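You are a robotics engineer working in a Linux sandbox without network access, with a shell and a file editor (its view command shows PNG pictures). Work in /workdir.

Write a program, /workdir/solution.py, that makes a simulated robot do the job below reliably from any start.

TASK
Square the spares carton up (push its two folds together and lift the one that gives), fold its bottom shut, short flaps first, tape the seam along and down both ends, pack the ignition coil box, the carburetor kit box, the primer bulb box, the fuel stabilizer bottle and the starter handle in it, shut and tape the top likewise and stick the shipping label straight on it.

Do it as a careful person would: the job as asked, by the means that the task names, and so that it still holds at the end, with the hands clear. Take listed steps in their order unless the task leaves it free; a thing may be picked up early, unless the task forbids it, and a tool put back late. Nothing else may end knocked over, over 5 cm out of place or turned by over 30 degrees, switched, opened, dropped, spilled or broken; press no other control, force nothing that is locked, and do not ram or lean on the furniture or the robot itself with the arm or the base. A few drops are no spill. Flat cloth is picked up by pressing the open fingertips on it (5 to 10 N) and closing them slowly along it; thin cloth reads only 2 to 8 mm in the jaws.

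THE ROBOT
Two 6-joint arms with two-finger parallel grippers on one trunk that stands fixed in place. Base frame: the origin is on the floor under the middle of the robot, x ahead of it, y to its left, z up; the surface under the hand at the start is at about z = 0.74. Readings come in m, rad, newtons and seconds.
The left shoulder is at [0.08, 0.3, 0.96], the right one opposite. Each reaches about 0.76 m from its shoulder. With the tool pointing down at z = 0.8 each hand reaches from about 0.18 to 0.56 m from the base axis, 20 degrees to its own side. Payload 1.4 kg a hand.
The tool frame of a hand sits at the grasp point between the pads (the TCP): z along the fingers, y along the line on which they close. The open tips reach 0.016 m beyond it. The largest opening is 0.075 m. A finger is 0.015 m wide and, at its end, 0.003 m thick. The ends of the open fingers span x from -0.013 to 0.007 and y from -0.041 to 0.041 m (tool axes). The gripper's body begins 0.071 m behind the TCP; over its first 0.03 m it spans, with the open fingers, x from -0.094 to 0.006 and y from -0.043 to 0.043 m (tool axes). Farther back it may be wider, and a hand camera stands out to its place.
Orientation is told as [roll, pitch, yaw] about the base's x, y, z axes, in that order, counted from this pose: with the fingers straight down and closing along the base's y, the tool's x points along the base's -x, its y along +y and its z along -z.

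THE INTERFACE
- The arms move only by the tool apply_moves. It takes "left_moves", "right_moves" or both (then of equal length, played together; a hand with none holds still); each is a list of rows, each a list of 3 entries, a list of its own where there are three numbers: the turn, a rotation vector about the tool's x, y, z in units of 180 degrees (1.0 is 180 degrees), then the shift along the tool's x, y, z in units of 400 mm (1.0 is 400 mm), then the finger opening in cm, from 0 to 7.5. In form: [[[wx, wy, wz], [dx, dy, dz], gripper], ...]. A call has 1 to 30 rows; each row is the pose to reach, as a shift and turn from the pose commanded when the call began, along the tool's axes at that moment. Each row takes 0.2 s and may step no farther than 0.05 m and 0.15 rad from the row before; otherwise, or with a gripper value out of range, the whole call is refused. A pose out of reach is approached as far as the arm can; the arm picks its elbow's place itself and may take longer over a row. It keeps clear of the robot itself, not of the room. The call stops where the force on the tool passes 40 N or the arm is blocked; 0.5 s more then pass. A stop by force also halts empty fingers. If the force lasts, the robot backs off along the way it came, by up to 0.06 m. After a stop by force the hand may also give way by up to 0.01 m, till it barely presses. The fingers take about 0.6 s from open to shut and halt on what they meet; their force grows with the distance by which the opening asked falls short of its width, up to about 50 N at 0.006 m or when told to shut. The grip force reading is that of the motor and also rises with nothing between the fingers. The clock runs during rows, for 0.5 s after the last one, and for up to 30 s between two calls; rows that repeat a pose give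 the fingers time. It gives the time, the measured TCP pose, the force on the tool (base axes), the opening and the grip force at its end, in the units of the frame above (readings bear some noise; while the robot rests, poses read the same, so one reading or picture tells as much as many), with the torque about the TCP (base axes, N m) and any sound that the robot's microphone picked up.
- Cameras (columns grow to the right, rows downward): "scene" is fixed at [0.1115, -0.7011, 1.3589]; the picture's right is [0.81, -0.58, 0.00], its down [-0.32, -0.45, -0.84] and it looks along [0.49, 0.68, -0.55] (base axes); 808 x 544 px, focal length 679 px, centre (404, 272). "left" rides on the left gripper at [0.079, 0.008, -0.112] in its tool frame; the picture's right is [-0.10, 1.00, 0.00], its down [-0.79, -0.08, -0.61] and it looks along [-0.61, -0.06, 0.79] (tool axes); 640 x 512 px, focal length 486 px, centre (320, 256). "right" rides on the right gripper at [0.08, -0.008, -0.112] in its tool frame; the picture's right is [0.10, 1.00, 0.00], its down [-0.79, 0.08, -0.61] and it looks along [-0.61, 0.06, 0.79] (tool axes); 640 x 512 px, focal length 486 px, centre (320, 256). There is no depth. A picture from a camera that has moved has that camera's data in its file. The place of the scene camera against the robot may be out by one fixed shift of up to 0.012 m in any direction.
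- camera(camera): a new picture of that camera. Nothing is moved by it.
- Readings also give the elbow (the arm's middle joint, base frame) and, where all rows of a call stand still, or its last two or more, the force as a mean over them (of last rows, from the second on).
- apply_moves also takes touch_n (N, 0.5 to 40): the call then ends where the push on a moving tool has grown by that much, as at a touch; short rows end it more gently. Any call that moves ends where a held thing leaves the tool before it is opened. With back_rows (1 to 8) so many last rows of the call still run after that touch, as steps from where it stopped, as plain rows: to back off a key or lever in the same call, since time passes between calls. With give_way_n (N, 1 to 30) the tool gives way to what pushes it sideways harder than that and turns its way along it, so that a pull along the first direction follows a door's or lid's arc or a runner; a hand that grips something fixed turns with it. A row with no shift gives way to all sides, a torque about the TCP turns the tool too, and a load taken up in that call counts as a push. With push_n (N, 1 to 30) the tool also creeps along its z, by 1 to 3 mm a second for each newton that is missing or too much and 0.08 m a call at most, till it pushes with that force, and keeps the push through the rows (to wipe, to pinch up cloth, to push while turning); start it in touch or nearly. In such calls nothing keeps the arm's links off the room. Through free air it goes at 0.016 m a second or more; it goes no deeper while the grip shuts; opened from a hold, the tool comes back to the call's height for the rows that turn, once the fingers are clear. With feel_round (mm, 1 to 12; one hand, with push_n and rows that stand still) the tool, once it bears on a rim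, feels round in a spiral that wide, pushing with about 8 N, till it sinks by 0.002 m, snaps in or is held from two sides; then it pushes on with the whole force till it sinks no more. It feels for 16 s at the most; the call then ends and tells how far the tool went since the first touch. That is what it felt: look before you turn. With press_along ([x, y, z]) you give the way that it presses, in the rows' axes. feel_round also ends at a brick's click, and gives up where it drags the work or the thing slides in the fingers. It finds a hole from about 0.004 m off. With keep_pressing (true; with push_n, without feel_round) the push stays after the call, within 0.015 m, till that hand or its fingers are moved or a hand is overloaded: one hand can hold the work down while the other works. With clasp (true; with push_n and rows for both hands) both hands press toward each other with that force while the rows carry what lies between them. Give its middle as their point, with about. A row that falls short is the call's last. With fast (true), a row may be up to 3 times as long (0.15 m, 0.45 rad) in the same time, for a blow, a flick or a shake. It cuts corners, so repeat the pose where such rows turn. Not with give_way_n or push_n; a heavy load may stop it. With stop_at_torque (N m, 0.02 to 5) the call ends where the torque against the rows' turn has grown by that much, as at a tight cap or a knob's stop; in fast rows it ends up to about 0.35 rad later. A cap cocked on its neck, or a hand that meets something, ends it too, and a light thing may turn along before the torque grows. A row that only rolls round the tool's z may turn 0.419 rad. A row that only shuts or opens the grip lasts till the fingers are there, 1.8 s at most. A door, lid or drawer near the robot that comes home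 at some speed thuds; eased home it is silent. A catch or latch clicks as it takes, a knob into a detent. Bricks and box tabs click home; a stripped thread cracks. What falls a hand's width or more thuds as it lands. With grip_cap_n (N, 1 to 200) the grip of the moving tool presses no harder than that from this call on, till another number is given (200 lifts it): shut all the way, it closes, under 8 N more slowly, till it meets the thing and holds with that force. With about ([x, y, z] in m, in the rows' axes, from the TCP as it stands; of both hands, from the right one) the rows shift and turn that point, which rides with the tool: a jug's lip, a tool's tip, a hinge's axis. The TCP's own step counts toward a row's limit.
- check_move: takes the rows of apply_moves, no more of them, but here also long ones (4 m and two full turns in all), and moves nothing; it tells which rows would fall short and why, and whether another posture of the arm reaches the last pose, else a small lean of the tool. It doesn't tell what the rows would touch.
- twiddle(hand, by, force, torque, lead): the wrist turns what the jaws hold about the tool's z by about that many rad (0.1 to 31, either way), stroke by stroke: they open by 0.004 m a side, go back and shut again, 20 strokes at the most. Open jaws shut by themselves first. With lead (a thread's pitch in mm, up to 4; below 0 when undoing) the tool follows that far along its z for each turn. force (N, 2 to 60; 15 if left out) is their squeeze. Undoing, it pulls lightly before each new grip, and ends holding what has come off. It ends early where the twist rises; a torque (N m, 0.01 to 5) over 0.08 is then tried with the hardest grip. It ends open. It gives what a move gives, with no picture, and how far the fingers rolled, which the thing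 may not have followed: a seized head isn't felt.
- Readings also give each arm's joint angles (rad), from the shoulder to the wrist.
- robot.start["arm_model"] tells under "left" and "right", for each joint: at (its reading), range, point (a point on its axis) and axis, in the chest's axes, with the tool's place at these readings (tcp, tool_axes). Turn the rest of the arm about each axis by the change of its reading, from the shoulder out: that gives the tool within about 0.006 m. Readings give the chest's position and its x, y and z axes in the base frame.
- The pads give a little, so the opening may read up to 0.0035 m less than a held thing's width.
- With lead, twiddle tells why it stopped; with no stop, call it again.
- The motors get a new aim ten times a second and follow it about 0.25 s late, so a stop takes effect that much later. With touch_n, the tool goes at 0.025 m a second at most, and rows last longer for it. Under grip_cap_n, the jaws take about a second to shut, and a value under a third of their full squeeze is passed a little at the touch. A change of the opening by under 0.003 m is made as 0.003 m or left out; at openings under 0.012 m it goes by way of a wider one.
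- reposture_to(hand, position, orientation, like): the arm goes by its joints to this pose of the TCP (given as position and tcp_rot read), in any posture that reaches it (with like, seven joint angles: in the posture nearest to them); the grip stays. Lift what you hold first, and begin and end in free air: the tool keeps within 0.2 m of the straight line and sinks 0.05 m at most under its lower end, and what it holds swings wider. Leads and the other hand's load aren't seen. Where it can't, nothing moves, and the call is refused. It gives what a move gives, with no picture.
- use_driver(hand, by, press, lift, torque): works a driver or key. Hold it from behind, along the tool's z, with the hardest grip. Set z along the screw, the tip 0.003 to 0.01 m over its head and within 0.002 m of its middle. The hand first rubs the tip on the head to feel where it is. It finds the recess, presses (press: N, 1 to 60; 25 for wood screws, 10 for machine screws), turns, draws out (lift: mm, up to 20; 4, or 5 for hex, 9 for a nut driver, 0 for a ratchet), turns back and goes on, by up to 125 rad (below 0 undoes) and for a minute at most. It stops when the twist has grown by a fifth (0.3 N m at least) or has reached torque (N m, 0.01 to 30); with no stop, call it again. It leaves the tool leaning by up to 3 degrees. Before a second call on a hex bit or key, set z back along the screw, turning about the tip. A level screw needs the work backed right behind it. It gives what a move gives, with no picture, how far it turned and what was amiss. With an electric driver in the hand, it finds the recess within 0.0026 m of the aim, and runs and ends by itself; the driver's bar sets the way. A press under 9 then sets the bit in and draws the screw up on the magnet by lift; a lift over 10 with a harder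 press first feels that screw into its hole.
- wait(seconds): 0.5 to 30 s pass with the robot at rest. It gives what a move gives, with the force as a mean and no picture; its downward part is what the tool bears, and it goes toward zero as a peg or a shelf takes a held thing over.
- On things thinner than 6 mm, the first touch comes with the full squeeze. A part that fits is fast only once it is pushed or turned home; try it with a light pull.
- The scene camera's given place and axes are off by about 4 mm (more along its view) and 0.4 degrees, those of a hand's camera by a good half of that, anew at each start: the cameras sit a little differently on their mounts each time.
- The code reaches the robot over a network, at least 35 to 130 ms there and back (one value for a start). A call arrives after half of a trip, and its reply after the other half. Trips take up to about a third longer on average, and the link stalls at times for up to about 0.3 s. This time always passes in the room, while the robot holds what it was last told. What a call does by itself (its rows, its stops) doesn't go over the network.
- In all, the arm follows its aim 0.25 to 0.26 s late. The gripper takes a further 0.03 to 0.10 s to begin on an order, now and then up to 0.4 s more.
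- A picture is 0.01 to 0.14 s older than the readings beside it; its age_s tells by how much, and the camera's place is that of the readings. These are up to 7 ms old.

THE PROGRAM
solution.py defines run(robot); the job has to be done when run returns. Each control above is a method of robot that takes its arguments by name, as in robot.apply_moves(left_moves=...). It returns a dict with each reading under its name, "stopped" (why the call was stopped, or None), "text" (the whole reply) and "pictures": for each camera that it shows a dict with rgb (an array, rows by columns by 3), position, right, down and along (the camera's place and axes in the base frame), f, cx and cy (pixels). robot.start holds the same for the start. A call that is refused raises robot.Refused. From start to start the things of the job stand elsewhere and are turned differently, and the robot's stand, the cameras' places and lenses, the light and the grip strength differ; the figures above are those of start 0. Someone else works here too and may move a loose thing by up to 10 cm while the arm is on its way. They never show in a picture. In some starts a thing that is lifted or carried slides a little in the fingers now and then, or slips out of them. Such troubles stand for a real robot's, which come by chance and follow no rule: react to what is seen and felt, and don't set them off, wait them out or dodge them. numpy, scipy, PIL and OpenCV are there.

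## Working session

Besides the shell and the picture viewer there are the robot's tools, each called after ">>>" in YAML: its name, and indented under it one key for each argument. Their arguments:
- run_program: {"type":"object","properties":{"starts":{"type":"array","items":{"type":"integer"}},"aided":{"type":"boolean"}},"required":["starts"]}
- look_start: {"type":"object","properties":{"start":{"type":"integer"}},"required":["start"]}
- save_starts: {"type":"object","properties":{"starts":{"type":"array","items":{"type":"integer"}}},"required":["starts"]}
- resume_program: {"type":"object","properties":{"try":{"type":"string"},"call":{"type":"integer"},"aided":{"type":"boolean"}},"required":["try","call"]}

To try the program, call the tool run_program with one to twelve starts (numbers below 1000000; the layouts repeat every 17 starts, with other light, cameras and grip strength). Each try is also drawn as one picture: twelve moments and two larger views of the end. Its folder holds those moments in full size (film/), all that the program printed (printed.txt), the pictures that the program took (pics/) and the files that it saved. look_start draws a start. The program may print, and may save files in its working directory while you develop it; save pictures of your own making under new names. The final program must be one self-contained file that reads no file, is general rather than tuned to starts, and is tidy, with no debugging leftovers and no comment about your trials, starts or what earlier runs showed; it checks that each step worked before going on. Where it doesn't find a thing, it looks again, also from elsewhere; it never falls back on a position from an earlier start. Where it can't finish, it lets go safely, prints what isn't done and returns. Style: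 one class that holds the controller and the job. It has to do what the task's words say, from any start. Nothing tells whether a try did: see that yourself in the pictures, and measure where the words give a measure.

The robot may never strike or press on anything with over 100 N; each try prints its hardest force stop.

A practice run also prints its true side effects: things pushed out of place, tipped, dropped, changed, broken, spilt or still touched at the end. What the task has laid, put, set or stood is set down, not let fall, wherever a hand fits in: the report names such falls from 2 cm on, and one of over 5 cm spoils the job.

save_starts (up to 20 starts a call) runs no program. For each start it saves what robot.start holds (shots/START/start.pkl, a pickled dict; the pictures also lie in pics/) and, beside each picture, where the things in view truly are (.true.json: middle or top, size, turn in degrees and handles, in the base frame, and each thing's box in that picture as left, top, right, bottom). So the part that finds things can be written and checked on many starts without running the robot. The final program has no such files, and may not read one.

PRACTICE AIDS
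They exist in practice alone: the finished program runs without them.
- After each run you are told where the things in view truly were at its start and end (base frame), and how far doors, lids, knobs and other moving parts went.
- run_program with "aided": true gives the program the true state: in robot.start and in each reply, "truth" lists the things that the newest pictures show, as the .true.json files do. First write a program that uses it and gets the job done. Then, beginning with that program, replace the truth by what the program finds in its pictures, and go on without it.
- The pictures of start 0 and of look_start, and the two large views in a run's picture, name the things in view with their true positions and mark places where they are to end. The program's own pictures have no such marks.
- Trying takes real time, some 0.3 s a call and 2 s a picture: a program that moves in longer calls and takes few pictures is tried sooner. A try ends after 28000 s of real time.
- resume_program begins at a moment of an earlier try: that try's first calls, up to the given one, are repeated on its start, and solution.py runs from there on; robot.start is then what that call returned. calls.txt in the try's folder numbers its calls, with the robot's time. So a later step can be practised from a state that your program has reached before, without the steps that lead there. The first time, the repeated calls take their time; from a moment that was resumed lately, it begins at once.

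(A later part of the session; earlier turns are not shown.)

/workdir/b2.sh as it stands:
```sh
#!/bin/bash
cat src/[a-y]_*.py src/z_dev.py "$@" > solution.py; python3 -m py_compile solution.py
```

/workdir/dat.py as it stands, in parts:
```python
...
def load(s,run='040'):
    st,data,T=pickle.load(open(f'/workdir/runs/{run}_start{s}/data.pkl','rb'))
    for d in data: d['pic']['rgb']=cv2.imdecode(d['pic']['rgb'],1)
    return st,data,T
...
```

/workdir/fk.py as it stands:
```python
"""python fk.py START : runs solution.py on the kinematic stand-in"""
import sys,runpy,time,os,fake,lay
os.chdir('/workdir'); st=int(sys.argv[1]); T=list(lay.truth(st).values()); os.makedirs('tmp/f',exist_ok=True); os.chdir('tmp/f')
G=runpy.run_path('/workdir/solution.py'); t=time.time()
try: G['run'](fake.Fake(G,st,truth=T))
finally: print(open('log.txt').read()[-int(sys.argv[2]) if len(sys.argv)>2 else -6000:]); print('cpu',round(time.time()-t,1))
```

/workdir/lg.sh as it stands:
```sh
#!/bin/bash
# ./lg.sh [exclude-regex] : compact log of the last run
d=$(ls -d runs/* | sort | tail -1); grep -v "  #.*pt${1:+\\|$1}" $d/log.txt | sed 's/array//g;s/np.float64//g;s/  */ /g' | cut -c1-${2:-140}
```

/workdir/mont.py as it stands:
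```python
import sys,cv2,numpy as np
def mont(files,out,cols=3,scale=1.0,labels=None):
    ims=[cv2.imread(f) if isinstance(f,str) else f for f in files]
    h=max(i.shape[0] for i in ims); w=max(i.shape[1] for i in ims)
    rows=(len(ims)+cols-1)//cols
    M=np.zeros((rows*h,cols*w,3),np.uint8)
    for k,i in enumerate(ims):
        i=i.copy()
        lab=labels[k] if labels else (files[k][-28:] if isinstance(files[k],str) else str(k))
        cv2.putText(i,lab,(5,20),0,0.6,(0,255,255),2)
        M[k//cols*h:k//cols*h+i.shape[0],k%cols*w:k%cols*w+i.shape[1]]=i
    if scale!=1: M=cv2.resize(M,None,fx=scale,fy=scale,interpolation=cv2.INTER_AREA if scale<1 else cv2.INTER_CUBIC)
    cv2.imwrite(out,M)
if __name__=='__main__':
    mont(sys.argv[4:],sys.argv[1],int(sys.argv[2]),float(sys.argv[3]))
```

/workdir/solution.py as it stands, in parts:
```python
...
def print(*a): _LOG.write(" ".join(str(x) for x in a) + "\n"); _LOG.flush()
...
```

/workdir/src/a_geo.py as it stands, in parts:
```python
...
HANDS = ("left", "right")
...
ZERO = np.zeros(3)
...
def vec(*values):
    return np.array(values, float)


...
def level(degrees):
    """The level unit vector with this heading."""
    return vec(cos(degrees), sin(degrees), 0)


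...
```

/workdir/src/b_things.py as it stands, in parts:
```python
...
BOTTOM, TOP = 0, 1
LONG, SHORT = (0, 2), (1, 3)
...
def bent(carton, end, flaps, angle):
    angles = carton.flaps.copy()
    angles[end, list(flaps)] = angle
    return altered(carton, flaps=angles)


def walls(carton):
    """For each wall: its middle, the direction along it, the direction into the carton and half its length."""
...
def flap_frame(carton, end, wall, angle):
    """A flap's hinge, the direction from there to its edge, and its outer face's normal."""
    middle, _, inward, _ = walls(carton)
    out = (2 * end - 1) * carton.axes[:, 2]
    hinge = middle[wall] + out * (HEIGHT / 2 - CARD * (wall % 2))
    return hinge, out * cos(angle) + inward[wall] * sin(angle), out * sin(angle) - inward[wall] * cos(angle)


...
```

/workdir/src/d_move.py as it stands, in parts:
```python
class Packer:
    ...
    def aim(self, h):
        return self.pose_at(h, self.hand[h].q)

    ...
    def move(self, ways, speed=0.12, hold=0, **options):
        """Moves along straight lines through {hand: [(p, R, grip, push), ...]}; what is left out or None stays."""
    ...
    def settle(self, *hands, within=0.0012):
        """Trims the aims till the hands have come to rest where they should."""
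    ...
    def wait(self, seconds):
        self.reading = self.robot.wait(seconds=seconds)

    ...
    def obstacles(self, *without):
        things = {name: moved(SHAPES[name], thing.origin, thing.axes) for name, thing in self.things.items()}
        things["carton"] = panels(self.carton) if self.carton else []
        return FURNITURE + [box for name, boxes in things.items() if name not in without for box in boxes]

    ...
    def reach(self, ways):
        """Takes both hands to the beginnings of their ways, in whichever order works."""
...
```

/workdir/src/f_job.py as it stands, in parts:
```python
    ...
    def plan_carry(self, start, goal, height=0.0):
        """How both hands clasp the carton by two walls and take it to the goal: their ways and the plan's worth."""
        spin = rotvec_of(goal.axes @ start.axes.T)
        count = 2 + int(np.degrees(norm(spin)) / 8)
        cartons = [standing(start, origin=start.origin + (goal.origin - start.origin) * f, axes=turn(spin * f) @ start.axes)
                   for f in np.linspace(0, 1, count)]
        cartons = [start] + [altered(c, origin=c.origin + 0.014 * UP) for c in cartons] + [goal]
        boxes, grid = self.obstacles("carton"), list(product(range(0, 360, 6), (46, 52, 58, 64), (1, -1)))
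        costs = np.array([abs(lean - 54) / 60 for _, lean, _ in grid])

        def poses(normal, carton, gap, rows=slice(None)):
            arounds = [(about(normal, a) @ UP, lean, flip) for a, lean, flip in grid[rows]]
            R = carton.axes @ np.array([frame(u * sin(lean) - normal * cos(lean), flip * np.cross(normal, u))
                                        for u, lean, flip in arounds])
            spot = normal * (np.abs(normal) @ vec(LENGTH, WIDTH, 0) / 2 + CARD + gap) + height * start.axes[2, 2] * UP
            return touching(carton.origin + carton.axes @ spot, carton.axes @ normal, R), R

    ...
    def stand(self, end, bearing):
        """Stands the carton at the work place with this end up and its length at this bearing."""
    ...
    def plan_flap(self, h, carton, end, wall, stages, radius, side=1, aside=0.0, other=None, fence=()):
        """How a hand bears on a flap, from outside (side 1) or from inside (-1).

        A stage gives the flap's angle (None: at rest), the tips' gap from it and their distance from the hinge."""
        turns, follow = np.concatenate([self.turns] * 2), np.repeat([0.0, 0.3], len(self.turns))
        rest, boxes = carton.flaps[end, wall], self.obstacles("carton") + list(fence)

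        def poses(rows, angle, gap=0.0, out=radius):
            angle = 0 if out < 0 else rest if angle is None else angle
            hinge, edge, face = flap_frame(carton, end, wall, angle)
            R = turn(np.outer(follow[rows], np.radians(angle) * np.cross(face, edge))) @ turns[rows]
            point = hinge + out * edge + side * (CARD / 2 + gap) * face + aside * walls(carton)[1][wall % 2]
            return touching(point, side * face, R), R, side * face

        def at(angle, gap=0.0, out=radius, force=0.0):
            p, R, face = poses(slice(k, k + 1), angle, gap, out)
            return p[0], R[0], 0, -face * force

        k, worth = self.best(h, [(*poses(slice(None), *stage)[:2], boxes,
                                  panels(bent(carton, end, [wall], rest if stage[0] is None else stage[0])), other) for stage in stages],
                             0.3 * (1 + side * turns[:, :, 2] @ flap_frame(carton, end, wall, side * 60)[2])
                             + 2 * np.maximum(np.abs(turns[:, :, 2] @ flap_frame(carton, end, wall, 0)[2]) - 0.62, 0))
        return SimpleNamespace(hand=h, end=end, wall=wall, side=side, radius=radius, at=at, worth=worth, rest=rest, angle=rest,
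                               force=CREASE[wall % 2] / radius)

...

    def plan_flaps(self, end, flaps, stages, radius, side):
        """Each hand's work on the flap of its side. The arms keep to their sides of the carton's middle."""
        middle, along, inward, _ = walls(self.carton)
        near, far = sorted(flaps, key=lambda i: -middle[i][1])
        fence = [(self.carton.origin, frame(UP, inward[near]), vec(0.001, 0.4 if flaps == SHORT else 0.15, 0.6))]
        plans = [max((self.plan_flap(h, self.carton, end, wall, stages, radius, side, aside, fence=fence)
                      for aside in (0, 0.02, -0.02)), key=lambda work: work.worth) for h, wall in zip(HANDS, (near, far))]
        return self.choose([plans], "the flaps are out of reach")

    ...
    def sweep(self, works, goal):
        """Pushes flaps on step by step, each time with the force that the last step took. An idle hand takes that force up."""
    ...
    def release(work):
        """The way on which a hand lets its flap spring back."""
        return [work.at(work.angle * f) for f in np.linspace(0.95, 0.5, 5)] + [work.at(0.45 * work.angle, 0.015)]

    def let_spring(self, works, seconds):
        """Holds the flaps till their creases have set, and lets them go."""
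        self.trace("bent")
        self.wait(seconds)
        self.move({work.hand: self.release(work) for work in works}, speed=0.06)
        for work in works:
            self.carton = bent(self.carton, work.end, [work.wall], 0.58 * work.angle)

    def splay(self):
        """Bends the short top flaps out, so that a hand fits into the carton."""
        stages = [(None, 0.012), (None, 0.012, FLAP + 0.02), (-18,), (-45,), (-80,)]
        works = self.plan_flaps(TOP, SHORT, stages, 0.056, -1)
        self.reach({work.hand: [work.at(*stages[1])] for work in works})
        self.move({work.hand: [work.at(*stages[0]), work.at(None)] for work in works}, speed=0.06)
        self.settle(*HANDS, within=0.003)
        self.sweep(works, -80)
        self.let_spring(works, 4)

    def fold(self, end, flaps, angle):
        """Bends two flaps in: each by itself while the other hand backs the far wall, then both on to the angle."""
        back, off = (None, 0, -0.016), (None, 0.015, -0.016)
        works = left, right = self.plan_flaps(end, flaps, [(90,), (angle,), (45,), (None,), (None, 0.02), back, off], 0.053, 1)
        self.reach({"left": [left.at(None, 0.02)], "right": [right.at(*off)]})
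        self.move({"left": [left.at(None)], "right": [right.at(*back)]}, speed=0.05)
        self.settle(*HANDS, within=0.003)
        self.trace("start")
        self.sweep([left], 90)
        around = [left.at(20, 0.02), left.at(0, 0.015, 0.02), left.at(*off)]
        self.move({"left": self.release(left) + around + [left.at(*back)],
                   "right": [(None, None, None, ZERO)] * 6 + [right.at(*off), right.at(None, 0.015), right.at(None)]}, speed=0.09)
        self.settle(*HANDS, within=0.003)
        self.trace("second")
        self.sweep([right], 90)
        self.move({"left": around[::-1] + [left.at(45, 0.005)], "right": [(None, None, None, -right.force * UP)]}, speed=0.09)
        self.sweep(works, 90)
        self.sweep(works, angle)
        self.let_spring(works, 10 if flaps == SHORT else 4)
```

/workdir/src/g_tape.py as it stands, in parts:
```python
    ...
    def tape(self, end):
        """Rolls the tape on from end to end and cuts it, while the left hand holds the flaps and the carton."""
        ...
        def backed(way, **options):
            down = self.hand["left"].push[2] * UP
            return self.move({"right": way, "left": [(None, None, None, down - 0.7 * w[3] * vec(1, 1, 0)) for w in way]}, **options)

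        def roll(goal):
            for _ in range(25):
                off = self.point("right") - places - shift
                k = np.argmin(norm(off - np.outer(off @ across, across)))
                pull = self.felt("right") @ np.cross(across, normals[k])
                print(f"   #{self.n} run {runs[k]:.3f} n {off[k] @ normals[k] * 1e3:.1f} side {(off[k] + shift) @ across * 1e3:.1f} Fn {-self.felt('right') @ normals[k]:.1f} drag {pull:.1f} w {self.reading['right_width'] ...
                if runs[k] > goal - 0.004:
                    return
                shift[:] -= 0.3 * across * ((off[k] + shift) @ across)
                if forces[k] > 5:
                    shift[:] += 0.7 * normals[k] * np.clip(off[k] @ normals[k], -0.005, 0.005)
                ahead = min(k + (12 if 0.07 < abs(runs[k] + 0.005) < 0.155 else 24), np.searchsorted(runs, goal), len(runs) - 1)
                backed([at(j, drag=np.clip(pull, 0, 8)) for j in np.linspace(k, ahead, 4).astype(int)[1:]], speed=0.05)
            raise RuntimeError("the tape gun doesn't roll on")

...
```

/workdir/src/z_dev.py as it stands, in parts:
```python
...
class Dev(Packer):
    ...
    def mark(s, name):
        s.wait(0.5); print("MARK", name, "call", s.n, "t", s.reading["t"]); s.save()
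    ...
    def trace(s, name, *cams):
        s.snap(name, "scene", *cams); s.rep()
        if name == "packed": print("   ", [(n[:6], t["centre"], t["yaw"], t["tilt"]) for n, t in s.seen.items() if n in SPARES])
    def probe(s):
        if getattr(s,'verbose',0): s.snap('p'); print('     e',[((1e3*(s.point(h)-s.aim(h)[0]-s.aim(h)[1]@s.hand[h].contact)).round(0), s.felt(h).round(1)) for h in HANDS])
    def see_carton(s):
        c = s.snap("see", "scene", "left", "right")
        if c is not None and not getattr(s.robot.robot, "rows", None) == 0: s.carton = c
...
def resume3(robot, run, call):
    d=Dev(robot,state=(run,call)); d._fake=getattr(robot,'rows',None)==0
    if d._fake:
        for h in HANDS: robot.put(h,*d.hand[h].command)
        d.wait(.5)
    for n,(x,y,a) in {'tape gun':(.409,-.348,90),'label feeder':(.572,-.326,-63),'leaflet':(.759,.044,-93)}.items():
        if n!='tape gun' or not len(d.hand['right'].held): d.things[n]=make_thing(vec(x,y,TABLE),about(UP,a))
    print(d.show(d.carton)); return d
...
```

```bash
cd /workdir; sed 's/array//g;s/np.float64//g;s/  */ /g' runs/058_start3/log.txt | cut -c1-175 | sed -n 1,34p; python3 mont.py v/a.png 2 0.8 runs/058_start3/s*start_scene.jpg runs/058_start3/s*second_scene.jpg
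```

```text
at [0.39 0.002 0.864] x -65.1 z [-0. 0. -1.] skew 89 bot [1 0 0 0] top [0 0 0 0]
 plans [[0.23, 0.5]]
== start #55 at [0.389 0.002 0.864] x -64.3 z [ 0. -0. -1.] skew 88 bot [1 0 0 2] top [0 0 ? 0]
 #55 t=96.8 l pt [0.326 0.095 0.961] e [ 0.2 0.8 -0.3] deg [0.1 0.2 0.3] F [-0.5, 0.8, -0.2] w 0.0 36.9 cmd [-3. 1. -0.] [-0.3 -0.1 -0. ]
 #55 t=96.8 r pt [ 0.418 -0.108 0.891] e [-1.1 0.4 -1.4] deg [-0.5 0. 0.2] F [1.7, -0.3, 0.2] w 0.0 37.8 cmd [-10. 0. -5.] [-0.4 3.3 0.3]
 sweep left -1 r 0.053 f 2.2 [ 0.1 -0.5 -0.1]
 sweep left 24 r 0.055 f 2.2 [ 0.3 -0.7 -0.5]
== second #58 at [0.337 0.004 0.864] x -41.7 z [ 0. 0. -1.] skew 63 bot [0 0 0 1] top [? 0 0 0]
 #58 t=102.1 l pt [0.328 0.096 0.894] e [2.2 1.2 1.5] deg [-0.1 -0.2 -0. ] F [-0.9, 1.1, 0.5] w 0.0 36.4 cmd [-1. 3. 1.] [-0.1 -0.5 -0. ]
 #58 t=102.1 r pt [ 0.418 -0.108 0.96 ] e [-1.4 0. -1.1] deg [-0.2 0. 0.1] F [1.9, -0.3, 0.3] w 0.0 38.0 cmd [-10. 0. -4.] [0.1 3.3 0.4]
 sweep right 1 r 0.052 f 2.2 [-0.1 -0. 0.2]
 sweep right 29 r 0.056 f 2.2 [-0.7 0.7 -0.6]
 sweep left 39 r 0.052 f 2.2 [ 0.3 -1.1 -1.2]
 sweep right 18 r 0.046 f 2.9 [-0.8 2. -2.7]
 sweep left 67 r 0.044 f 2.2 [ 0.8 -1.1 -1. ]
 sweep left 67 r 0.044 f 2.2 [ 0.8 -1.1 -1. ]
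 sweep right 45 r 0.053 f 2.2 [-0.9 1.3 -1.2]
 sweep left 92 r 0.046 f 3.4 [ 1.1 -1.4 -3.5]
 sweep right 69 r 0.050 f 2.3 [-0.9 1.1 -2. ]
 sweep left 93 r 0.051 f 6.1 [ 1.9 -0.8 -12.3]
 sweep right 86 r 0.044 f 5.4 [-1. 1.9 -5.3]
 sweep left 92 r 0.050 f 6.1 [ 1.7 -0.1 -15.7]
 sweep right 109 r 0.036 f 6.1 [-0.9 1.4 -8. ]
 STOP 65 ['stops so far: 1, the hardest at 40 N', 'stopped in row 3 (right hand): the force on the tool passed its limit at 40 N (the readings are from after the stop); the co
 sweep left 93 r 0.051 f 2.2 [0. 0. 0.]
 sweep right 146 r 0.033 f 2.2 [0. 0. 0.]
== bent #66 at [0.307 0.065 0.864] x -15.2 z [-0. 0. -1.] skew 19 bot [0 0 0 1] top [0 0 0 0]
 #66 t=112.5 l pt [0.343 0.041 0.911] e [ 0. -0. -0.] deg [0. 0. 0.] F [1.6, -0.1, 2.1] w 0.0 36.4 cmd [-13. 8. -9.] [ 2.4 2.8 -0.7]
 #66 t=112.5 r pt [ 0.409 -0.086 0.883] e [0. 0. 0.] deg [0. 0. 0.] F [0.5, -0.3, 2.0] w 0.0 38.2 cmd [-5. -3. -6.] [-1.3 1.3 0.6]
== see #71 at [0.355 0.003 0.866] x 9.4 z [ 0.01 -0.05 -1. ] skew 50 bot [0 1 0 1] top [0 0 ? 0]
MARK short call 72 t 127.4
 clasp [-0. -1. -0.] {'left': (330, 52, 1), 'right': (24, 52, -1)} 1.27
 carry plan 0 150 1.2666666666666666
== see #80 at [0.416 0.003 0.864] x -23.2 z [-0. -0. -1.] skew 51 bot [0 1 0 1] top [0 ? 0 0]
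```

```bash
cd /workdir; python3 - <<'E'
import cv2,glob,numpy as np
f=[glob.glob(f'runs/{r}_start3/s*{n}_scene.jpg')[0] for r,n in (('058','start'),('058','second'),('053','start'),('058','bent'))]
im=[cv2.resize(cv2.imread(x)[130:420,150:470],None,fx=2,fy=2,interpolation=cv2.INTER_CUBIC) for x in f]
cv2.imwrite('v/a.png',np.vstack([np.hstack(im[:2]),np.hstack(im[2:])]))
import pickle,runpy
G=runpy.run_path('solution.py')
for r,c in (('058',55),('053',55)):
    fh=open(f'runs/{r}_start3/states.pkl','rb')
    try:
        while True:
            n,b=pickle.load(fh)
            if n<=c: got=b
    except EOFError: pass
    s=pickle.loads(got)
    for h in ('left','right'): print(r,h,s['hand'][h].command[1].T.round(2).tolist())
E
```

```text
058 left [[-0.65, -0.71, 0.27], [-0.67, 0.37, -0.64], [0.36, -0.6, -0.71]]
058 right [[-0.95, -0.26, -0.17], [-0.31, 0.71, 0.63], [-0.05, 0.65, -0.76]]
053 left [[-0.76, -0.61, -0.2], [-0.47, 0.74, -0.48], [0.44, -0.27, -0.86]]
053 right [[-0.95, -0.26, -0.17], [-0.31, 0.71, 0.64], [-0.05, 0.65, -0.75]]
```

View /workdir/v/a.png

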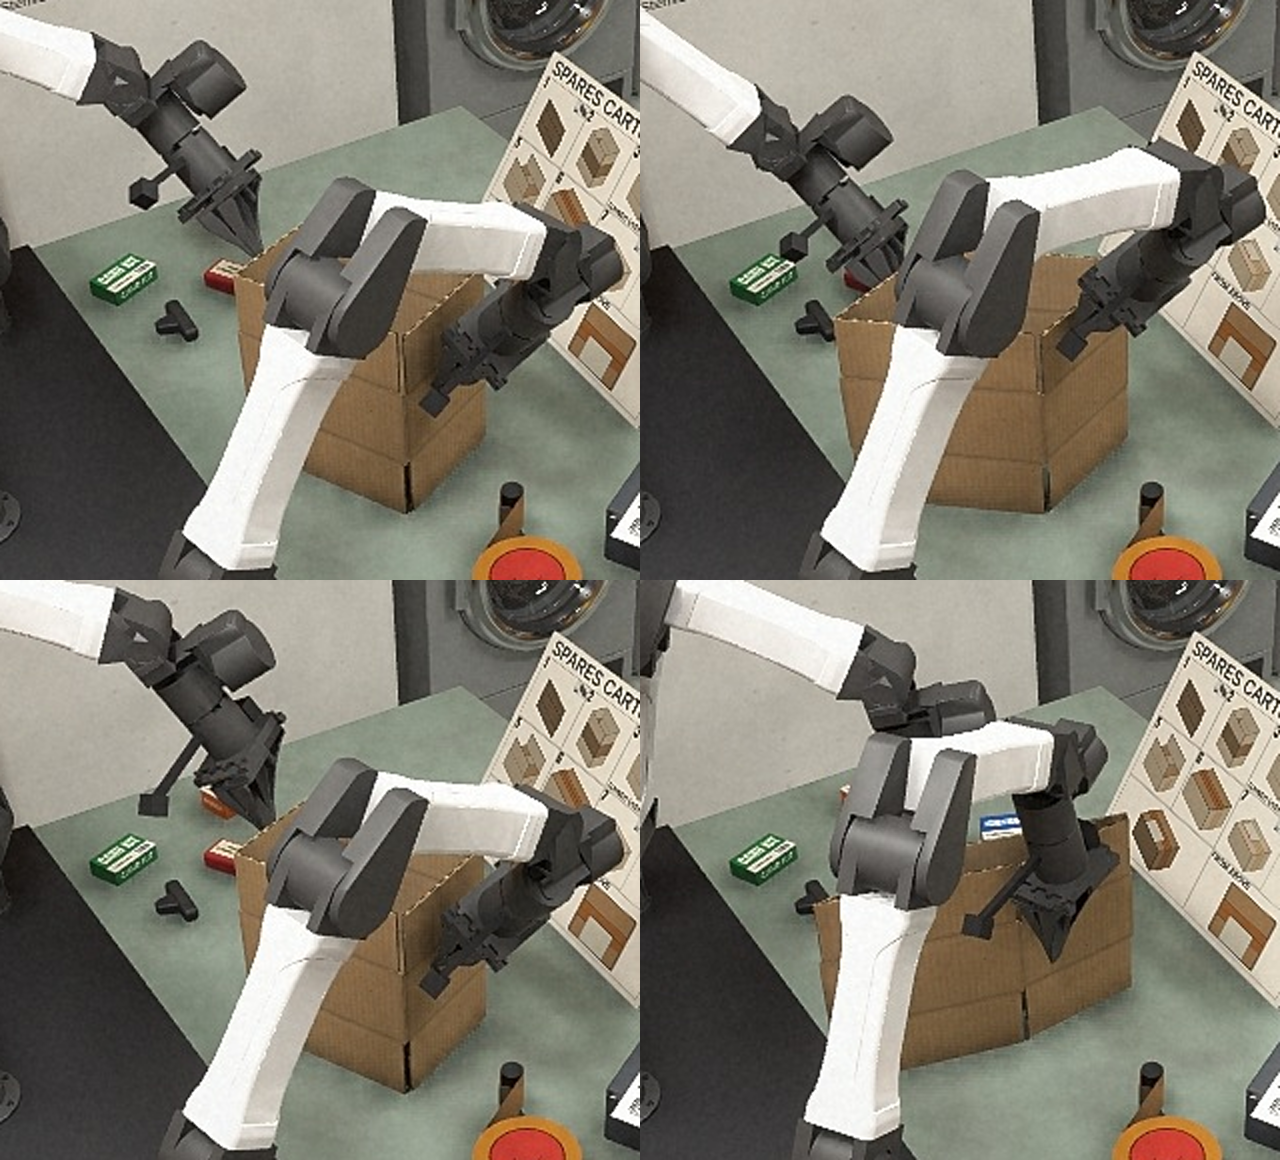

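```bash
cd /workdir
python3 - <<'E'
s=open('src/f_job.py').read()
s=s.replace('''                             0.3 * (1 + side * turns[:, :, 2] @ flap_frame(carton, end, wall, side * 60)[2])
                             + 2 * np.maximum(np.abs(turns[:, :, 2] @ flap_frame(carton, end, wall, 0)[2]) - 0.62, 0))''','''                             0.2 * (1 + side * turns[:, :, 2] @ flap_frame(carton, end, wall, side * 60)[2])
                             + 8 * np.maximum(head_on - 0.45, 0) * (abs(rest) < 25))''')
s=s.replace('''        rest, boxes = carton.flaps[end, wall], self.obstacles("carton") + list(fence)
''','''        rest, boxes = carton.flaps[end, wall], self.obstacles("carton") + list(fence)
        head_on = np.abs(turns[:, :, 2] @ walls(carton)[2][wall])
''')
s=s.replace("def plan_flaps(self, end, flaps, stages, radius, side):","def plan_flaps(self, end, flaps, stages, radius, side=1, asides=(0,)):").replace("for aside in (0, 0.02, -0.02)), key","for aside in asides), key")
s=s.replace("self.plan_flaps(TOP, SHORT, stages, 0.056, -1)","self.plan_flaps(TOP, SHORT, stages, 0.056, -1, (0, 0.02, -0.02))")
a=s.index("    def fold(self")
s=s[:a]+'''    def fold(self, end, flaps):
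        """Bends two flaps in, each by itself while the other hand backs the far wall."""
        back, off = (None, 0, -0.016), (None, 0.015, -0.016)
        left, right = self.plan_flaps(end, flaps, [(90,), (45,), (None,), (None, 0.02), back, off], 0.055)
        self.reach({"left": [left.at(None, 0.02)], "right": [right.at(*off)]})
        self.move({"left": [left.at(None)], "right": [right.at(*back)]}, speed=0.05)
        self.settle(*HANDS, within=0.003)
        self.trace("start"); print([self.aim(h)[1].T @ walls(self.carton)[2][flaps[0]] for h in HANDS])
        if not self.sweep([left], 90):
            raise RuntimeError("flap")
        self.wait(3 if flaps == LONG else 0.5)
        around = [left.at(20, 0.02), left.at(0, 0.015, 0.02), left.at(*off)]
        self.move({"left": self.release(left) + around + [left.at(*back)],
                   "right": [(None, None, None, ZERO)] * 6 + [right.at(*off), right.at(None, 0.015), right.at(None)]}, speed=0.09)
        self.settle(*HANDS, within=0.003)
        self.trace("second")
        if not self.sweep([right], 90):
            raise RuntimeError("flap")
        self.wait(3 if flaps == LONG else 0.5)
        self.move({"left": [(None, None, None, ZERO), left.at(*off)], "right": self.release(right)}, speed=0.09)
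        self.carton = bent(self.carton, end, flaps, 48)

    def crease(self, end, angle):
        """Bends both short flaps on into the carton, so far that they spring back only till they lie level."""
        works = self.plan_flaps(end, SHORT, [(angle,), (90,), (None,), (None, 0.02)], 0.05, asides=(0, 0.02, -0.02))
        self.reach({work.hand: [work.at(None, 0.02)] for work in works})
        self.move({work.hand: [work.at(None)] for work in works}, speed=0.06)
        self.sweep(works, 90)
        self.sweep(works, angle)
        self.let_spring(works, 10)
'''
s=s.replace("(46, 52, 58, 64)","(52, 58, 64, 70)").replace("abs(lean - 54) / 60","abs(lean - 62) / 60")
open('src/f_job.py','w').write(s)
E
cat > e28.py <<'E'
def run(robot):
    d=resume3(robot,'053_start3',41)
    d.fold(BOTTOM,SHORT); d.see_carton(); d.crease(BOTTOM,141); d.see_carton(); d.mark('short')
    d.place=vec(.42,-.02,0); d.stand(BOTTOM,150); d.mark('turned')
    d.fold(BOTTOM,LONG); d.see_carton(); d.mark('long')
    if d.carton.flaps[BOTTOM].min()<40 and not d._fake: return
    d.tape(BOTTOM); d.see_carton(); d.mark('taped')
E
python3 - <<'E'
s=open('/workdir/src/z_dev.py').read()
s=s.replace("    def probe(s):","    def sweep(s,works,goal):\n        ok=super().sweep(works,goal)\n        if getattr(s,'_fake',0):\n            s.move({w.hand:[w.at(goal)] for w in works})\n            for w in works: w.angle=goal\n        return ok or getattr(s,'_fake',0)\n    def probe(s):")
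open('/workdir/src/z_dev.py','w').write(s)
E
./b2.sh e28.py; python3 fk.py 3 25000 2>&1 | grep -v "  #\|==\|sweep" | head -14
```

```text
at [ 0.388 -0.001  0.864] x -90.3 z [ 0. -0. -1.] skew 89 bot [1 0 0 0] top [0 0 ? 0]
   plans [[0.68, 0.68]]
[array([-0.4179,  0.7916, -0.4459]), array([0.3431, 0.8344, 0.4313])]
   plans [[0.77, 0.78]]
MARK short call 74 t 39.3
    clasp [-1. -0. -0.] {'right': (60, 58, -1), 'left': (330, 58, 1)} 0.85
   carry plan 0 150 0.8477981275270035
MARK turned call 83 t 53.3
   plans [[0.71, 0.8]]
[array([-0.3239,  0.8377, -0.4397]), array([0.2266, 0.8634, 0.4507])]
MARK long call 101 t 82.2

cpu 6.7
Traceback (most recent call last):
```

>>> resume_program:
  try: "053_start3"
  call: 41
  aided: true

```text
start 3: the program crashed; ended at 252 s after 113 calls; force stops 0; side effects: spares carton back bottom is still touched; spares carton front bottom is still touched; spares gun is still touched; picture: runs/059_start3/film.png
truly, at the start (base frame, m): spares carton middle [0.357, 0.124, 0.742], turned -76.0 degrees; ignition coil box middle [0.568, 0.298, 0.758], turned -24.0 degrees; spares carton inside top [0.316, 0.114, 0.818], turned -76.0 degrees; carburetor kit box middle [0.275, 0.443, 0.752], turned 23.0 degrees; primer bulb box middle [0.443, 0.494, 0.756], turned -74.0 degrees; fuel stabilizer bottle middle [0.397, 0.355, 0.753], turned -61.0 degrees; starter handle middle [0.289, 0.322, 0.75], turned -93.0 degrees; shipping label middle [0.549, -0.338, 0.815], turned -63.0 degrees; spares carton back bottom flap middle [0.308, -0.042, 0.751], turned to 0.0 degrees (shut 90.0, open 0.0); spares carton right bottom flap middle [0.319, -0.071, 0.744], turned to -0.0 degrees (shut 90.0, open 0.0);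 spares carton front bottom flap middle [0.273, 0.103, 0.742], turned to 0.0 degrees (shut 90.0, open 0.0); spares carton back wall middle [0.392, -0.022, 0.751], turned to 178.0 degrees (shut 90.0, open 0.0); spares carton left bottom flap middle [0.27, 0.134, 0.748], turned to 0.0 degrees (shut 90.0, open 0.0); spares carton right wall middle [0.399, -0.052, 0.744], turned to 2.0 degrees (shut 90.0, open 0.0); spares carton left wall middle [0.35, 0.153, 0.748], turned to 2.0 degrees (shut 90.0, open 0.0); spares carton back top flap middle [0.476, -0.002, 0.751], turned to 0.0 degrees (shut 90.0, open 0.0)
truly, at the end (base frame, m): spares carton middle [0.38, -0.09, 0.864], turned -29.0 degrees; spares carton inside top [0.417, -0.022, 0.906], turned -29.0 degrees; carburetor kit box middle [0.275, 0.443, 0.752], turned 23.0 degrees; primer bulb box middle [0.443, 0.494, 0.756], turned -74.0 degrees; starter handle middle [0.289, 0.322, 0.75], turned -93.0 degrees; shipping label middle [0.549, -0.338, 0.815], turned -63.0 degrees; red tape gun middle [0.567, -0.101, 1.059], turned 149.0 degrees; spares carton front bottom flap middle [0.398, -0.056, 0.912], turned to 90.3 degrees (shut 90.0, open 0.0); spares carton back bottom flap middle [0.437, 0.011, 0.912], turned to 90.3 degrees (shut 90.0, open 0.0); spares carton back wall middle [0.455, 0.044, 0.864], turned to 91.0 degrees (shut 90.0, open 0.0); spares carton left top flap middle [0.324, 0.029, 0.781], turned to 0.0 degrees (shut 90.0, open 0.0); spares carton right bottom flap middle [0.478, -0.055, 0.908], turned to 90.0 degrees (shut 90.0, open 0.0); spares carton front top flap middle [0.381, -0.088, 0.778], turned to 2.2 degrees (shut 90.0, open 0.0); spares carton back top flap middle [0.455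, 0.044, 0.778], turned to 0.3 degrees (shut 90.0, open 0.0); spares carton right top flap middle [0.511, -0.074, 0.782], turned to -0.0 degrees (shut 90.0, open 0.0); leaflet middle [0.759, 0.044, 0.873], turned -93.0 degrees
truly, parts that move: spares carton back bottom flap turns from 90 (shut) to 0 (open) degrees: 0 at the start, -1.5 to 90.3 on the way, 90.3 at the end; spares carton right bottom flap turns from 90 (shut) to 0 (open) degrees: -0 at the start, -0 to 141.7 on the way, 90 at the end; spares carton front bottom flap turns from 90 (shut) to 0 (open) degrees: 0 at the start, -1.5 to 90.3 on the way, 90.3 at the end; spares carton back wall turns from 90 (shut) to 0 (open) degrees: 178 at the start, 90.3 to 178 on the way, 91 at the end; spares carton left bottom flap turns from 90 (shut) to 0 (open) degrees: 0 at the start, 0 to 142 on the way, 90 at the end; spares carton right wall turns from 90 (shut) to 0 (open) degrees: 2 at the start, 2 to 89.7 on the way, 89 at the end; spares carton left wall turns from 90 (shut) to 0 (open) degrees: 2 at the start, 2 to 89.7 on the way, 89 at the end; spares carton back top flap turns from 90 (shut) to 0 (open) degrees: 0 at the start, 0 to 1.5 on the way, 0.3 at the end
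Traceback (most recent call last):
  File "solution.py", line 1290, in run
    d.tape(BOTTOM); d.see_carton(); d.mark('taped')
    ~~~~~~^^^^^^^^
  File "solution.py", line 1023, in tape
    roll(-0.02)
    ~~~~^^^^^^^
  File "solution.py", line 1016, in roll
    raise RuntimeError("the tape gun doesn't roll on")
RuntimeError: the tape gun doesn't roll on
```

```bash
cd /workdir; ./lg.sh "" 130 | cut -c1-130 | awk '!/sweep/ || NR<22' | head -70
```

```text
at [ 0.388 -0.001 0.864] x -90.3 z [ 0. -0. -1.] skew 89 bot [1 0 0 0] top [0 0 ? 0]
 plans [[0.68, 0.68]]
== start #45 at [ 0.387 -0. 0.864] x -90.2 z [ 0. 0. -1.] skew 89 bot [1 0 0 1] top [0 0 0 0]
[([-0.4179, 0.7916, -0.4459]), ([0.3431, 0.8344, 0.4313])]
 sweep left -2 r 0.055 f 2.1 [ 0.5 -0.5 -0.8]
 sweep left 14 r 0.055 f 4.6 [ 0.6 -4.2 -2.5]
 sweep left 35 r 0.053 f 5.4 [ 0.3 -4.4 -3.2]
 sweep left 61 r 0.052 f 5.5 [-0.3 -3.1 -4.5]
 sweep left 89 r 0.051 f 4.3 [-0.5 -0.9 -4.3]
== second #52 at [0.389 0. 0.864] x -89.7 z [ 0. 0. -1.] skew 87 bot [1 1 0 47] top [0 0 0 0]
 sweep right 0 r 0.055 f 2.1 [-0. 0.3 -0.2]
 sweep right 17 r 0.054 f 4.0 [ 0. 3.6 -1.9]
 sweep right 37 r 0.054 f 5.4 [-0. 4.3 -3.3]
 sweep right 62 r 0.054 f 4.9 [-0.3 2.9 -4. ]
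 sweep right 87 r 0.054 f 4.3 [-0.4 0.6 -4.3]
== see #61 at [0.389 0.004 0.864] x -90.1 z [-0. -0. -1.] skew 87 bot [0 43 -1 47] top [0 0 0 0]
 plans [[0.74, 0.64]]
 sweep left 47 r 0.053 f 2.3 [-0.1 -0.2 -1.5]
 sweep right 45 r 0.052 f 2.3 [ 0.1 0.4 -0.7]
 sweep left 69 r 0.051 f 3.7 [-0.2 -1. -3.6]
 sweep right 70 r 0.050 f 2.4 [ 0.3 1. -2.2]
== bent #70 at [0.389 0.003 0.864] x -90.3 z [-0. 0. -1.] skew 87 bot [-1 141 -1 141] top [0 0 ? 0]
== see #75 at [0.389 0.004 0.864] x -90.2 z [-0. -0. -1.] skew 87 bot [-1 85 -1 85] top [0 0 0 0]
MARK short call 76 t 128.0
 clasp [-1. -0. -0.] {'right': (60, 58, -1), 'left': (18, 58, 1)} 0.37
 carry plan 0 150 0.3709012421355187
== see #84 at [ 0.416 -0.018 0.864] x -28.2 z [-0. 0. -1.] skew 87 bot [-1 85 -1 85] top [? 0 ? 0]
MARK turned call 85 t 145.7
 plans [[0.69, 0.67]]
== start #92 at [ 0.417 -0.018 0.864] x -28.1 z [ 0. 0. -1.] skew 87 bot [-1 85 0 85] top [0 0 ? 0]
[([-0.295 , 0.8438, -0.4483]), ([0.2554, 0.8533, 0.4546])]
== second #103 at [ 0.417 -0.021 0.864] x -27.5 z [-0. -0. -1.] skew 88 bot [0 88 50 85] top [1 0 ? 0]
== see #112 at [ 0.417 -0.021 0.864] x -28.6 z [-0. -0. -1.] skew 89 bot [46 87 50 87] top [1 0 1 0]
MARK long call 113 t 190.0
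== held #124 at [ 0.417 -0.021 0.864] x -28.7 z [ 0. -0. -1.] skew 89 bot [90 90 90 90] top [1 ? 1 ?]
== touch #129 at [ 0.417 -0.022 0.864] x -28.5 z [ 0. 0. -1.] skew 89 bot [90 90 90 90] top [1 ? ? 0]
 #129 run -0.183 n 0.0 side 3.5 Fn 5.6 drag 0.5 w 0.0218
 TEXT 130 ['heard: rip']
 #130 run -0.170 n 1.0 side 5.2 Fn 5.5 drag 1.5 w 0.0218
 #131 run -0.151 n -0.0 side 1.4 Fn 4.8 drag 1.3 w 0.0218
 #132 run -0.145 n 0.4 side -0.2 Fn 3.4 drag 1.6 w 0.0218
 #133 run -0.136 n -0.1 side -3.5 Fn 2.5 drag 1.9 w 0.0218
 TEXT 134 ['heard: rip']
 #134 run -0.119 n -3.5 side -2.8 Fn 2.0 drag 1.5 w 0.0218
 #135 run -0.115 n -3.6 side -1.4 Fn 2.2 drag 0.8 w 0.0218
 #136 run -0.121 n -3.7 side 1.7 Fn 1.7 drag 0.2 w 0.0218
 #137 run -0.121 n -3.7 side 0.6 Fn 1.7 drag 0.1 w 0.0218
 #138 run -0.120 n -4.4 side 1.4 Fn 1.8 drag -0.3 w 0.0218
 #139 run -0.125 n -3.0 side 0.3 Fn 1.4 drag -0.0 w 0.0218
 #140 run -0.121 n -2.6 side -1.6 Fn 1.8 drag -0.2 w 0.0218
 #141 run -0.120 n -4.1 side 0.6 Fn 1.7 drag -0.4 w 0.0218
 #142 run -0.122 n -3.7 side 0.6 Fn 1.5 drag -0.0 w 0.0218
 #143 run -0.125 n -1.8 side 0.4 Fn 1.7 drag -0.6 w 0.0218
 #144 run -0.120 n -3.0 side -0.1 Fn 1.9 drag -0.2 w 0.0218
 #145 run -0.120 n -3.3 side -0.7 Fn 1.4 drag -0.2 w 0.0218
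 #146 run -0.121 n -2.9 side 1.2 Fn 1.7 drag -0.3 w 0.0218
 #147 run -0.125 n -3.0 side 0.6 Fn 1.7 drag -0.6 w 0.0218
 #148 run -0.120 n -3.7 side -0.8 Fn 1.9 drag -0.2 w 0.0218
 #149 run -0.122 n -2.9 side -0.5 Fn 1.4 drag -0.0 w 0.0218
 #150 run -0.126 n -1.2 side 0.0 Fn 1.7 drag -0.5 w 0.0218
 #151 run -0.122 n -3.3 side -1.0 Fn 2.0 drag -0.3 w 0.0218
 #152 run -0.122 n -3.0 side 0.3 Fn 1.7 drag -0.4 w 0.0218
 #153 run -0.125 n -2.6 side -0.1 Fn 1.6 drag -0.6 w 0.0218
```

```bash
cd /workdir
python3 - <<'E'
s=open('src/g_tape.py').read()
s=s.replace('''        def roll(goal):
            for _ in range(25):''','''        def roll(goal):
            aimed, last = 0, min(np.searchsorted(runs, goal), len(runs) - 1)
            for _ in range(20):''')
s=s.replace('''                ahead = min(k + (12 if 0.07 < abs(runs[k] + 0.005) < 0.155 else 24), np.searchsorted(runs, goal), len(runs) - 1)
                backed([at(j, drag=np.clip(pull, 0, 8)) for j in np.linspace(k, ahead, 4).astype(int)[1:]], speed=0.05)
''','''                begin = max(k, aimed)
                aimed = min(begin + (15 if 0.07 < abs(runs[k] + 0.005) < 0.155 else 28), k + 35, last)
                backed([at(j, drag=np.clip(pull, 1, 8)) for j in np.linspace(begin, aimed, 4).astype(int)[1:]], speed=0.05)
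''')
s=s.replace("if runs[k] > goal - 0.004:","if runs[k] > goal - 0.005:")
open('src/g_tape.py','w').write(s)
E
cat > e28.py <<'E'
def run(robot):
    d=resume3(robot,'059_start3',113)
    d.tape(BOTTOM); d.see_carton(); d.mark('taped')
    d.place=vec(.39,0,0); d.stand(TOP,90); d.mark('upright')
    d.splay(); d.see_carton(); d.mark('splayed')
E
./b2.sh e28.py; sed 's/d.tape(BOTTOM); /d.carton.flaps[0]=90; d.carton=standing(d.carton); /' e28.py > e29.py; ./b2.sh e29.py; python3 fk.py 3 25000 2>&1 | grep -v "  #\|==\|sweep" | head -24; ./b2.sh e28.py
```

```text
at [ 0.417 -0.021  0.864] x -28.6 z [-0. -0. -1.] skew 89 bot [46 87 50 87] top [1 0 1 0]
MARK taped call 118 t 1.0
   carry plan 90 90 -inf
   carry plan -90 90 -inf
    clasp [-1. -0. -0.] {'right': (60, 58, -1), 'left': (348, 58, 1)} 0.79
   carry plan 0 90 0.7918204990081121
    clasp [-1. -0. -0.] {'right': (330, 52, -1), 'left': (24, 58, 1)} 0.87
   carry plan 90 90 0.8738092084474282
    clasp [-1. -0. -0.] {'left': (120, 58, 1), 'right': (234, 52, -1)} 0.45
   carry plan 90 90 0.44607528125633467
MARK upright call 143 t 53.2
   plans [[0.66, 0.71]]
MARK splayed call 155 t 72.9

cpu 9.6
```

>>> resume_program:
  try: "059_start3"
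  call: 113
  aided: true

```text
start 3: the program crashed; ended at 243 s after 35 calls; force stops 0; side effects: spares carton back bottom is still touched; spares carton front bottom is still touched; spares gun is still touched; picture: runs/060_start3/film.png
truly, at the start (base frame, m): spares carton middle [0.357, 0.124, 0.742], turned -76.0 degrees; ignition coil box middle [0.568, 0.298, 0.758], turned -24.0 degrees; spares carton inside top [0.316, 0.114, 0.818], turned -76.0 degrees; carburetor kit box middle [0.275, 0.443, 0.752], turned 23.0 degrees; primer bulb box middle [0.443, 0.494, 0.756], turned -74.0 degrees; fuel stabilizer bottle middle [0.397, 0.355, 0.753], turned -61.0 degrees; starter handle middle [0.289, 0.322, 0.75], turned -93.0 degrees; shipping label middle [0.549, -0.338, 0.815], turned -63.0 degrees; spares carton back bottom flap middle [0.308, -0.042, 0.751], turned to 0.0 degrees (shut 90.0, open 0.0); spares carton right bottom flap middle [0.319, -0.071, 0.744], turned to -0.0 degrees (shut 90.0, open 0.0); spares carton front bottom flap middle [0.273, 0.103, 0.742], turned to 0.0 degrees (shut 90.0, open 0.0); spares carton back wall middle [0.392, -0.022, 0.751], turned to 178.0 degrees (shut 90.0, open 0.0); spares carton left bottom flap middle [0.27, 0.134, 0.748], turned to 0.0 degrees (shut 90.0, open 0.0); spares carton right wall middle [0.399, -0.052, 0.744], turned to 2.0 degrees (shut 90.0, open 0.0); spares carton left wall middle [0.35, 0.153, 0.748], turned to 2.0 degrees (shut 90.0, open 0.0); spares carton back top flap middle [0.476, -0.002, 0.751], turned to 0.0 degrees (shut 90.0, open 0.0)
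truly, at the end (base frame, m): spares carton middle [0.38, -0.089, 0.864], turned -29.0 degrees; spares carton inside top [0.417, -0.022, 0.906], turned -29.0 degrees; carburetor kit box middle [0.275, 0.443, 0.752], turned 23.0 degrees; primer bulb box middle [0.443, 0.494, 0.756], turned -74.0 degrees; starter handle middle [0.289, 0.322, 0.75], turned -93.0 degrees; shipping label middle [0.549, -0.338, 0.815], turned -63.0 degrees; spares carton left bottom flap middle [0.357, 0.01, 0.908], turned to 90.1 degrees (shut 90.0, open 0.0); spares carton left wall middle [0.324, 0.029, 0.864], turned to 89.1 degrees (shut 90.0, open 0.0); red tape gun middle [0.568, -0.095, 1.047], turned 23.0 degrees; spares carton front bottom flap middle [0.398, -0.056, 0.912], turned to 90.3 degrees (shut 90.0, open 0.0); spares carton back bottom flap middle [0.437, 0.011, 0.912], turned to 90.3 degrees (shut 90.0, open 0.0); spares carton back wall middle [0.456, 0.045, 0.864], turned to 90.9 degrees (shut 90.0, open 0.0); spares carton left top flap middle [0.324, 0.029, 0.781], turned to 0.0 degrees (shut 90.0, open 0.0); spares carton right bottom flap middle [0.478, -0.055, 0.908], turned to 90.1 degrees (shut 90.0, open 0.0); spares carton front top flap middle [0.38, -0.088, 0.778], turned to 2.3 degrees (shut 90.0, open 0.0); spares carton right wall middle [0.511, -0.074, 0.864], turned to 89.1 degrees (shut 90.0, open 0.0)
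truly, parts that move: spares carton back bottom flap turns from 90 (shut) to 0 (open) degrees: 0 at the start, -1.5 to 90.3 on the way, 90.3 at the end; spares carton right bottom flap turns from 90 (shut) to 0 (open) degrees: -0 at the start, -0 to 141.7 on the way, 90.1 at the end; spares carton front bottom flap turns from 90 (shut) to 0 (open) degrees: 0 at the start, -1.5 to 90.3 on the way, 90.3 at the end; spares carton back wall turns from 90 (shut) to 0 (open) degrees: 178 at the start, 90.3 to 178 on the way, 90.9 at the end; spares carton left bottom flap turns from 90 (shut) to 0 (open) degrees: 0 at the start, 0 to 142 on the way, 90.1 at the end; spares carton right wall turns from 90 (shut) to 0 (open) degrees: 2 at the start, 2 to 89.7 on the way, 89.1 at the end; spares carton left wall turns from 90 (shut) to 0 (open) degrees: 2 at the start, 2 to 89.7 on the way, 89.1 at the end; spares carton back top flap turns from 90 (shut) to 0 (open) degrees: 0 at the start, 0 to 0 on the way, 0 at the end
Traceback (most recent call last):
  File "solution.py", line 1288, in run
    d.tape(BOTTOM); d.see_carton(); d.mark('taped')
    ~~~~~~^^^^^^^^
  File "solution.py", line 1025, in tape
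    roll(-0.02)
    ~~~~^^^^^^^
  File "solution.py", line 1018, in roll
    raise RuntimeError("the tape gun doesn't roll on")
RuntimeError: the tape gun doesn't roll on
```

```bash
cd /workdir; sed 's/array//g;s/np.float64//g;s/  */ /g' runs/060_start3/log.txt | cut -c1-125 | sed -n 2,24p; ls runs/060_start3/film | head -20; python3 - <<'E'
import cv2,glob,numpy as np
f=sorted(glob.glob('/workdir/runs/060_start3/film/*'))
a=cv2.imread(f[-1]); print(a.shape)
t=cv2.imread(glob.glob('/workdir/runs/060_start3/s*touch_scene.jpg')[0])
cv2.imwrite('/workdir/v/a.png',np.hstack([cv2.resize(x[130:420,200:520],None,fx=2,fy=2,interpolation=cv2.INTER_CUBIC) for x in (t,cv2.resize(a,t.shape[1::-1]))]))
E
```

```text
== held #124 at [ 0.417 -0.021 0.864] x -28.8 z [-0. 0. -1.] skew 89 bot [90 90 90 90] top [? ? ? 0]
 #124 t=209.2 l pt [0.353 0.013 0.92 ] e [-4.3 0.7 4.2] deg [0.1 0.1 0. ] F [-1.5, 1.5, 19.1] w 0.0409 0.0 cmd [4. 0. 4.] [ 0
 #124 t=209.2 r pt [ 0.461 -0.207 0.87 ] e [ 4.4 -2.1 -0.9] deg [-0.3 0. 0.4] F [0.9, -0.2, -5.1] w 0.0218 51.9 cmd [-6. 2. -
== touch #128 at [ 0.417 -0.021 0.864] x -28.9 z [ 0. 0. -1.] skew 89 bot [90 90 90 90] top [? ? ? 0]
 #128 t=219.0 l pt [0.354 0.012 0.922] e [-2.7 -0.3 6. ] deg [-0.6 -0.2 0.4] F [-4.3, 3.9, 20.7] w 0.0409 0.2 cmd [-4. 4. -1.
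 #128 t=219.0 r pt [ 0.526 -0.084 0.85 ] e [ 3.7 -5.5 -8.7] deg [ 0.1 0.7 -0.7] F [5.8, -2.5, -3.6] w 0.0218 51.9 cmd [ 1. -2
 #128 run -0.183 n 0.0 side 3.0 Fn 5.5 drag 0.6 w 0.0218
 #129 run -0.164 n 0.8 side 0.7 Fn 5.0 drag 1.6 w 0.0218
 #130 run -0.137 n -0.9 side -3.1 Fn 2.6 drag 1.9 w 0.0218
 #131 run -0.133 n -1.0 side 1.0 Fn 3.4 drag 1.4 w 0.0218
 #132 run -0.137 n -2.0 side 4.2 Fn 3.0 drag 1.4 w 0.0218
 #133 run -0.136 n -1.6 side 6.2 Fn 3.0 drag 0.1 w 0.0218
 #134 run -0.133 n -2.0 side 3.9 Fn 2.6 drag 0.0 w 0.0218
 #135 run -0.137 n -2.6 side 1.2 Fn 2.9 drag 1.3 w 0.0218
 #136 run -0.136 n -2.0 side 3.4 Fn 3.1 drag -0.1 w 0.0218
 #137 run -0.134 n -2.2 side 1.0 Fn 2.7 drag 0.3 w 0.0218
 #138 run -0.137 n -2.5 side 0.6 Fn 2.9 drag 1.1 w 0.0218
 #139 run -0.136 n -3.0 side 2.4 Fn 2.9 drag 0.3 w 0.0218
 #140 run -0.133 n -1.9 side 1.0 Fn 2.8 drag -0.0 w 0.0218
 #141 run -0.135 n -3.4 side -2.1 Fn 2.8 drag 1.1 w 0.0218
 #142 run -0.135 n -1.6 side -0.3 Fn 2.9 drag 0.4 w 0.0218
 #143 run -0.135 n -2.1 side -0.3 Fn 2.7 drag 0.4 w 0.0218
 #144 run -0.135 n -2.1 side -0.3 Fn 2.7 drag 0.4 w 0.0218
00_76s.png
01_88s.png
02_94s.png
03_106s.png
04_124s.png
05_142s.png
06_151s.png
07_170s.png
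08_190s.png
09_209s.png
10_219s.png
11_243s.png
(400, 640, 3)
```

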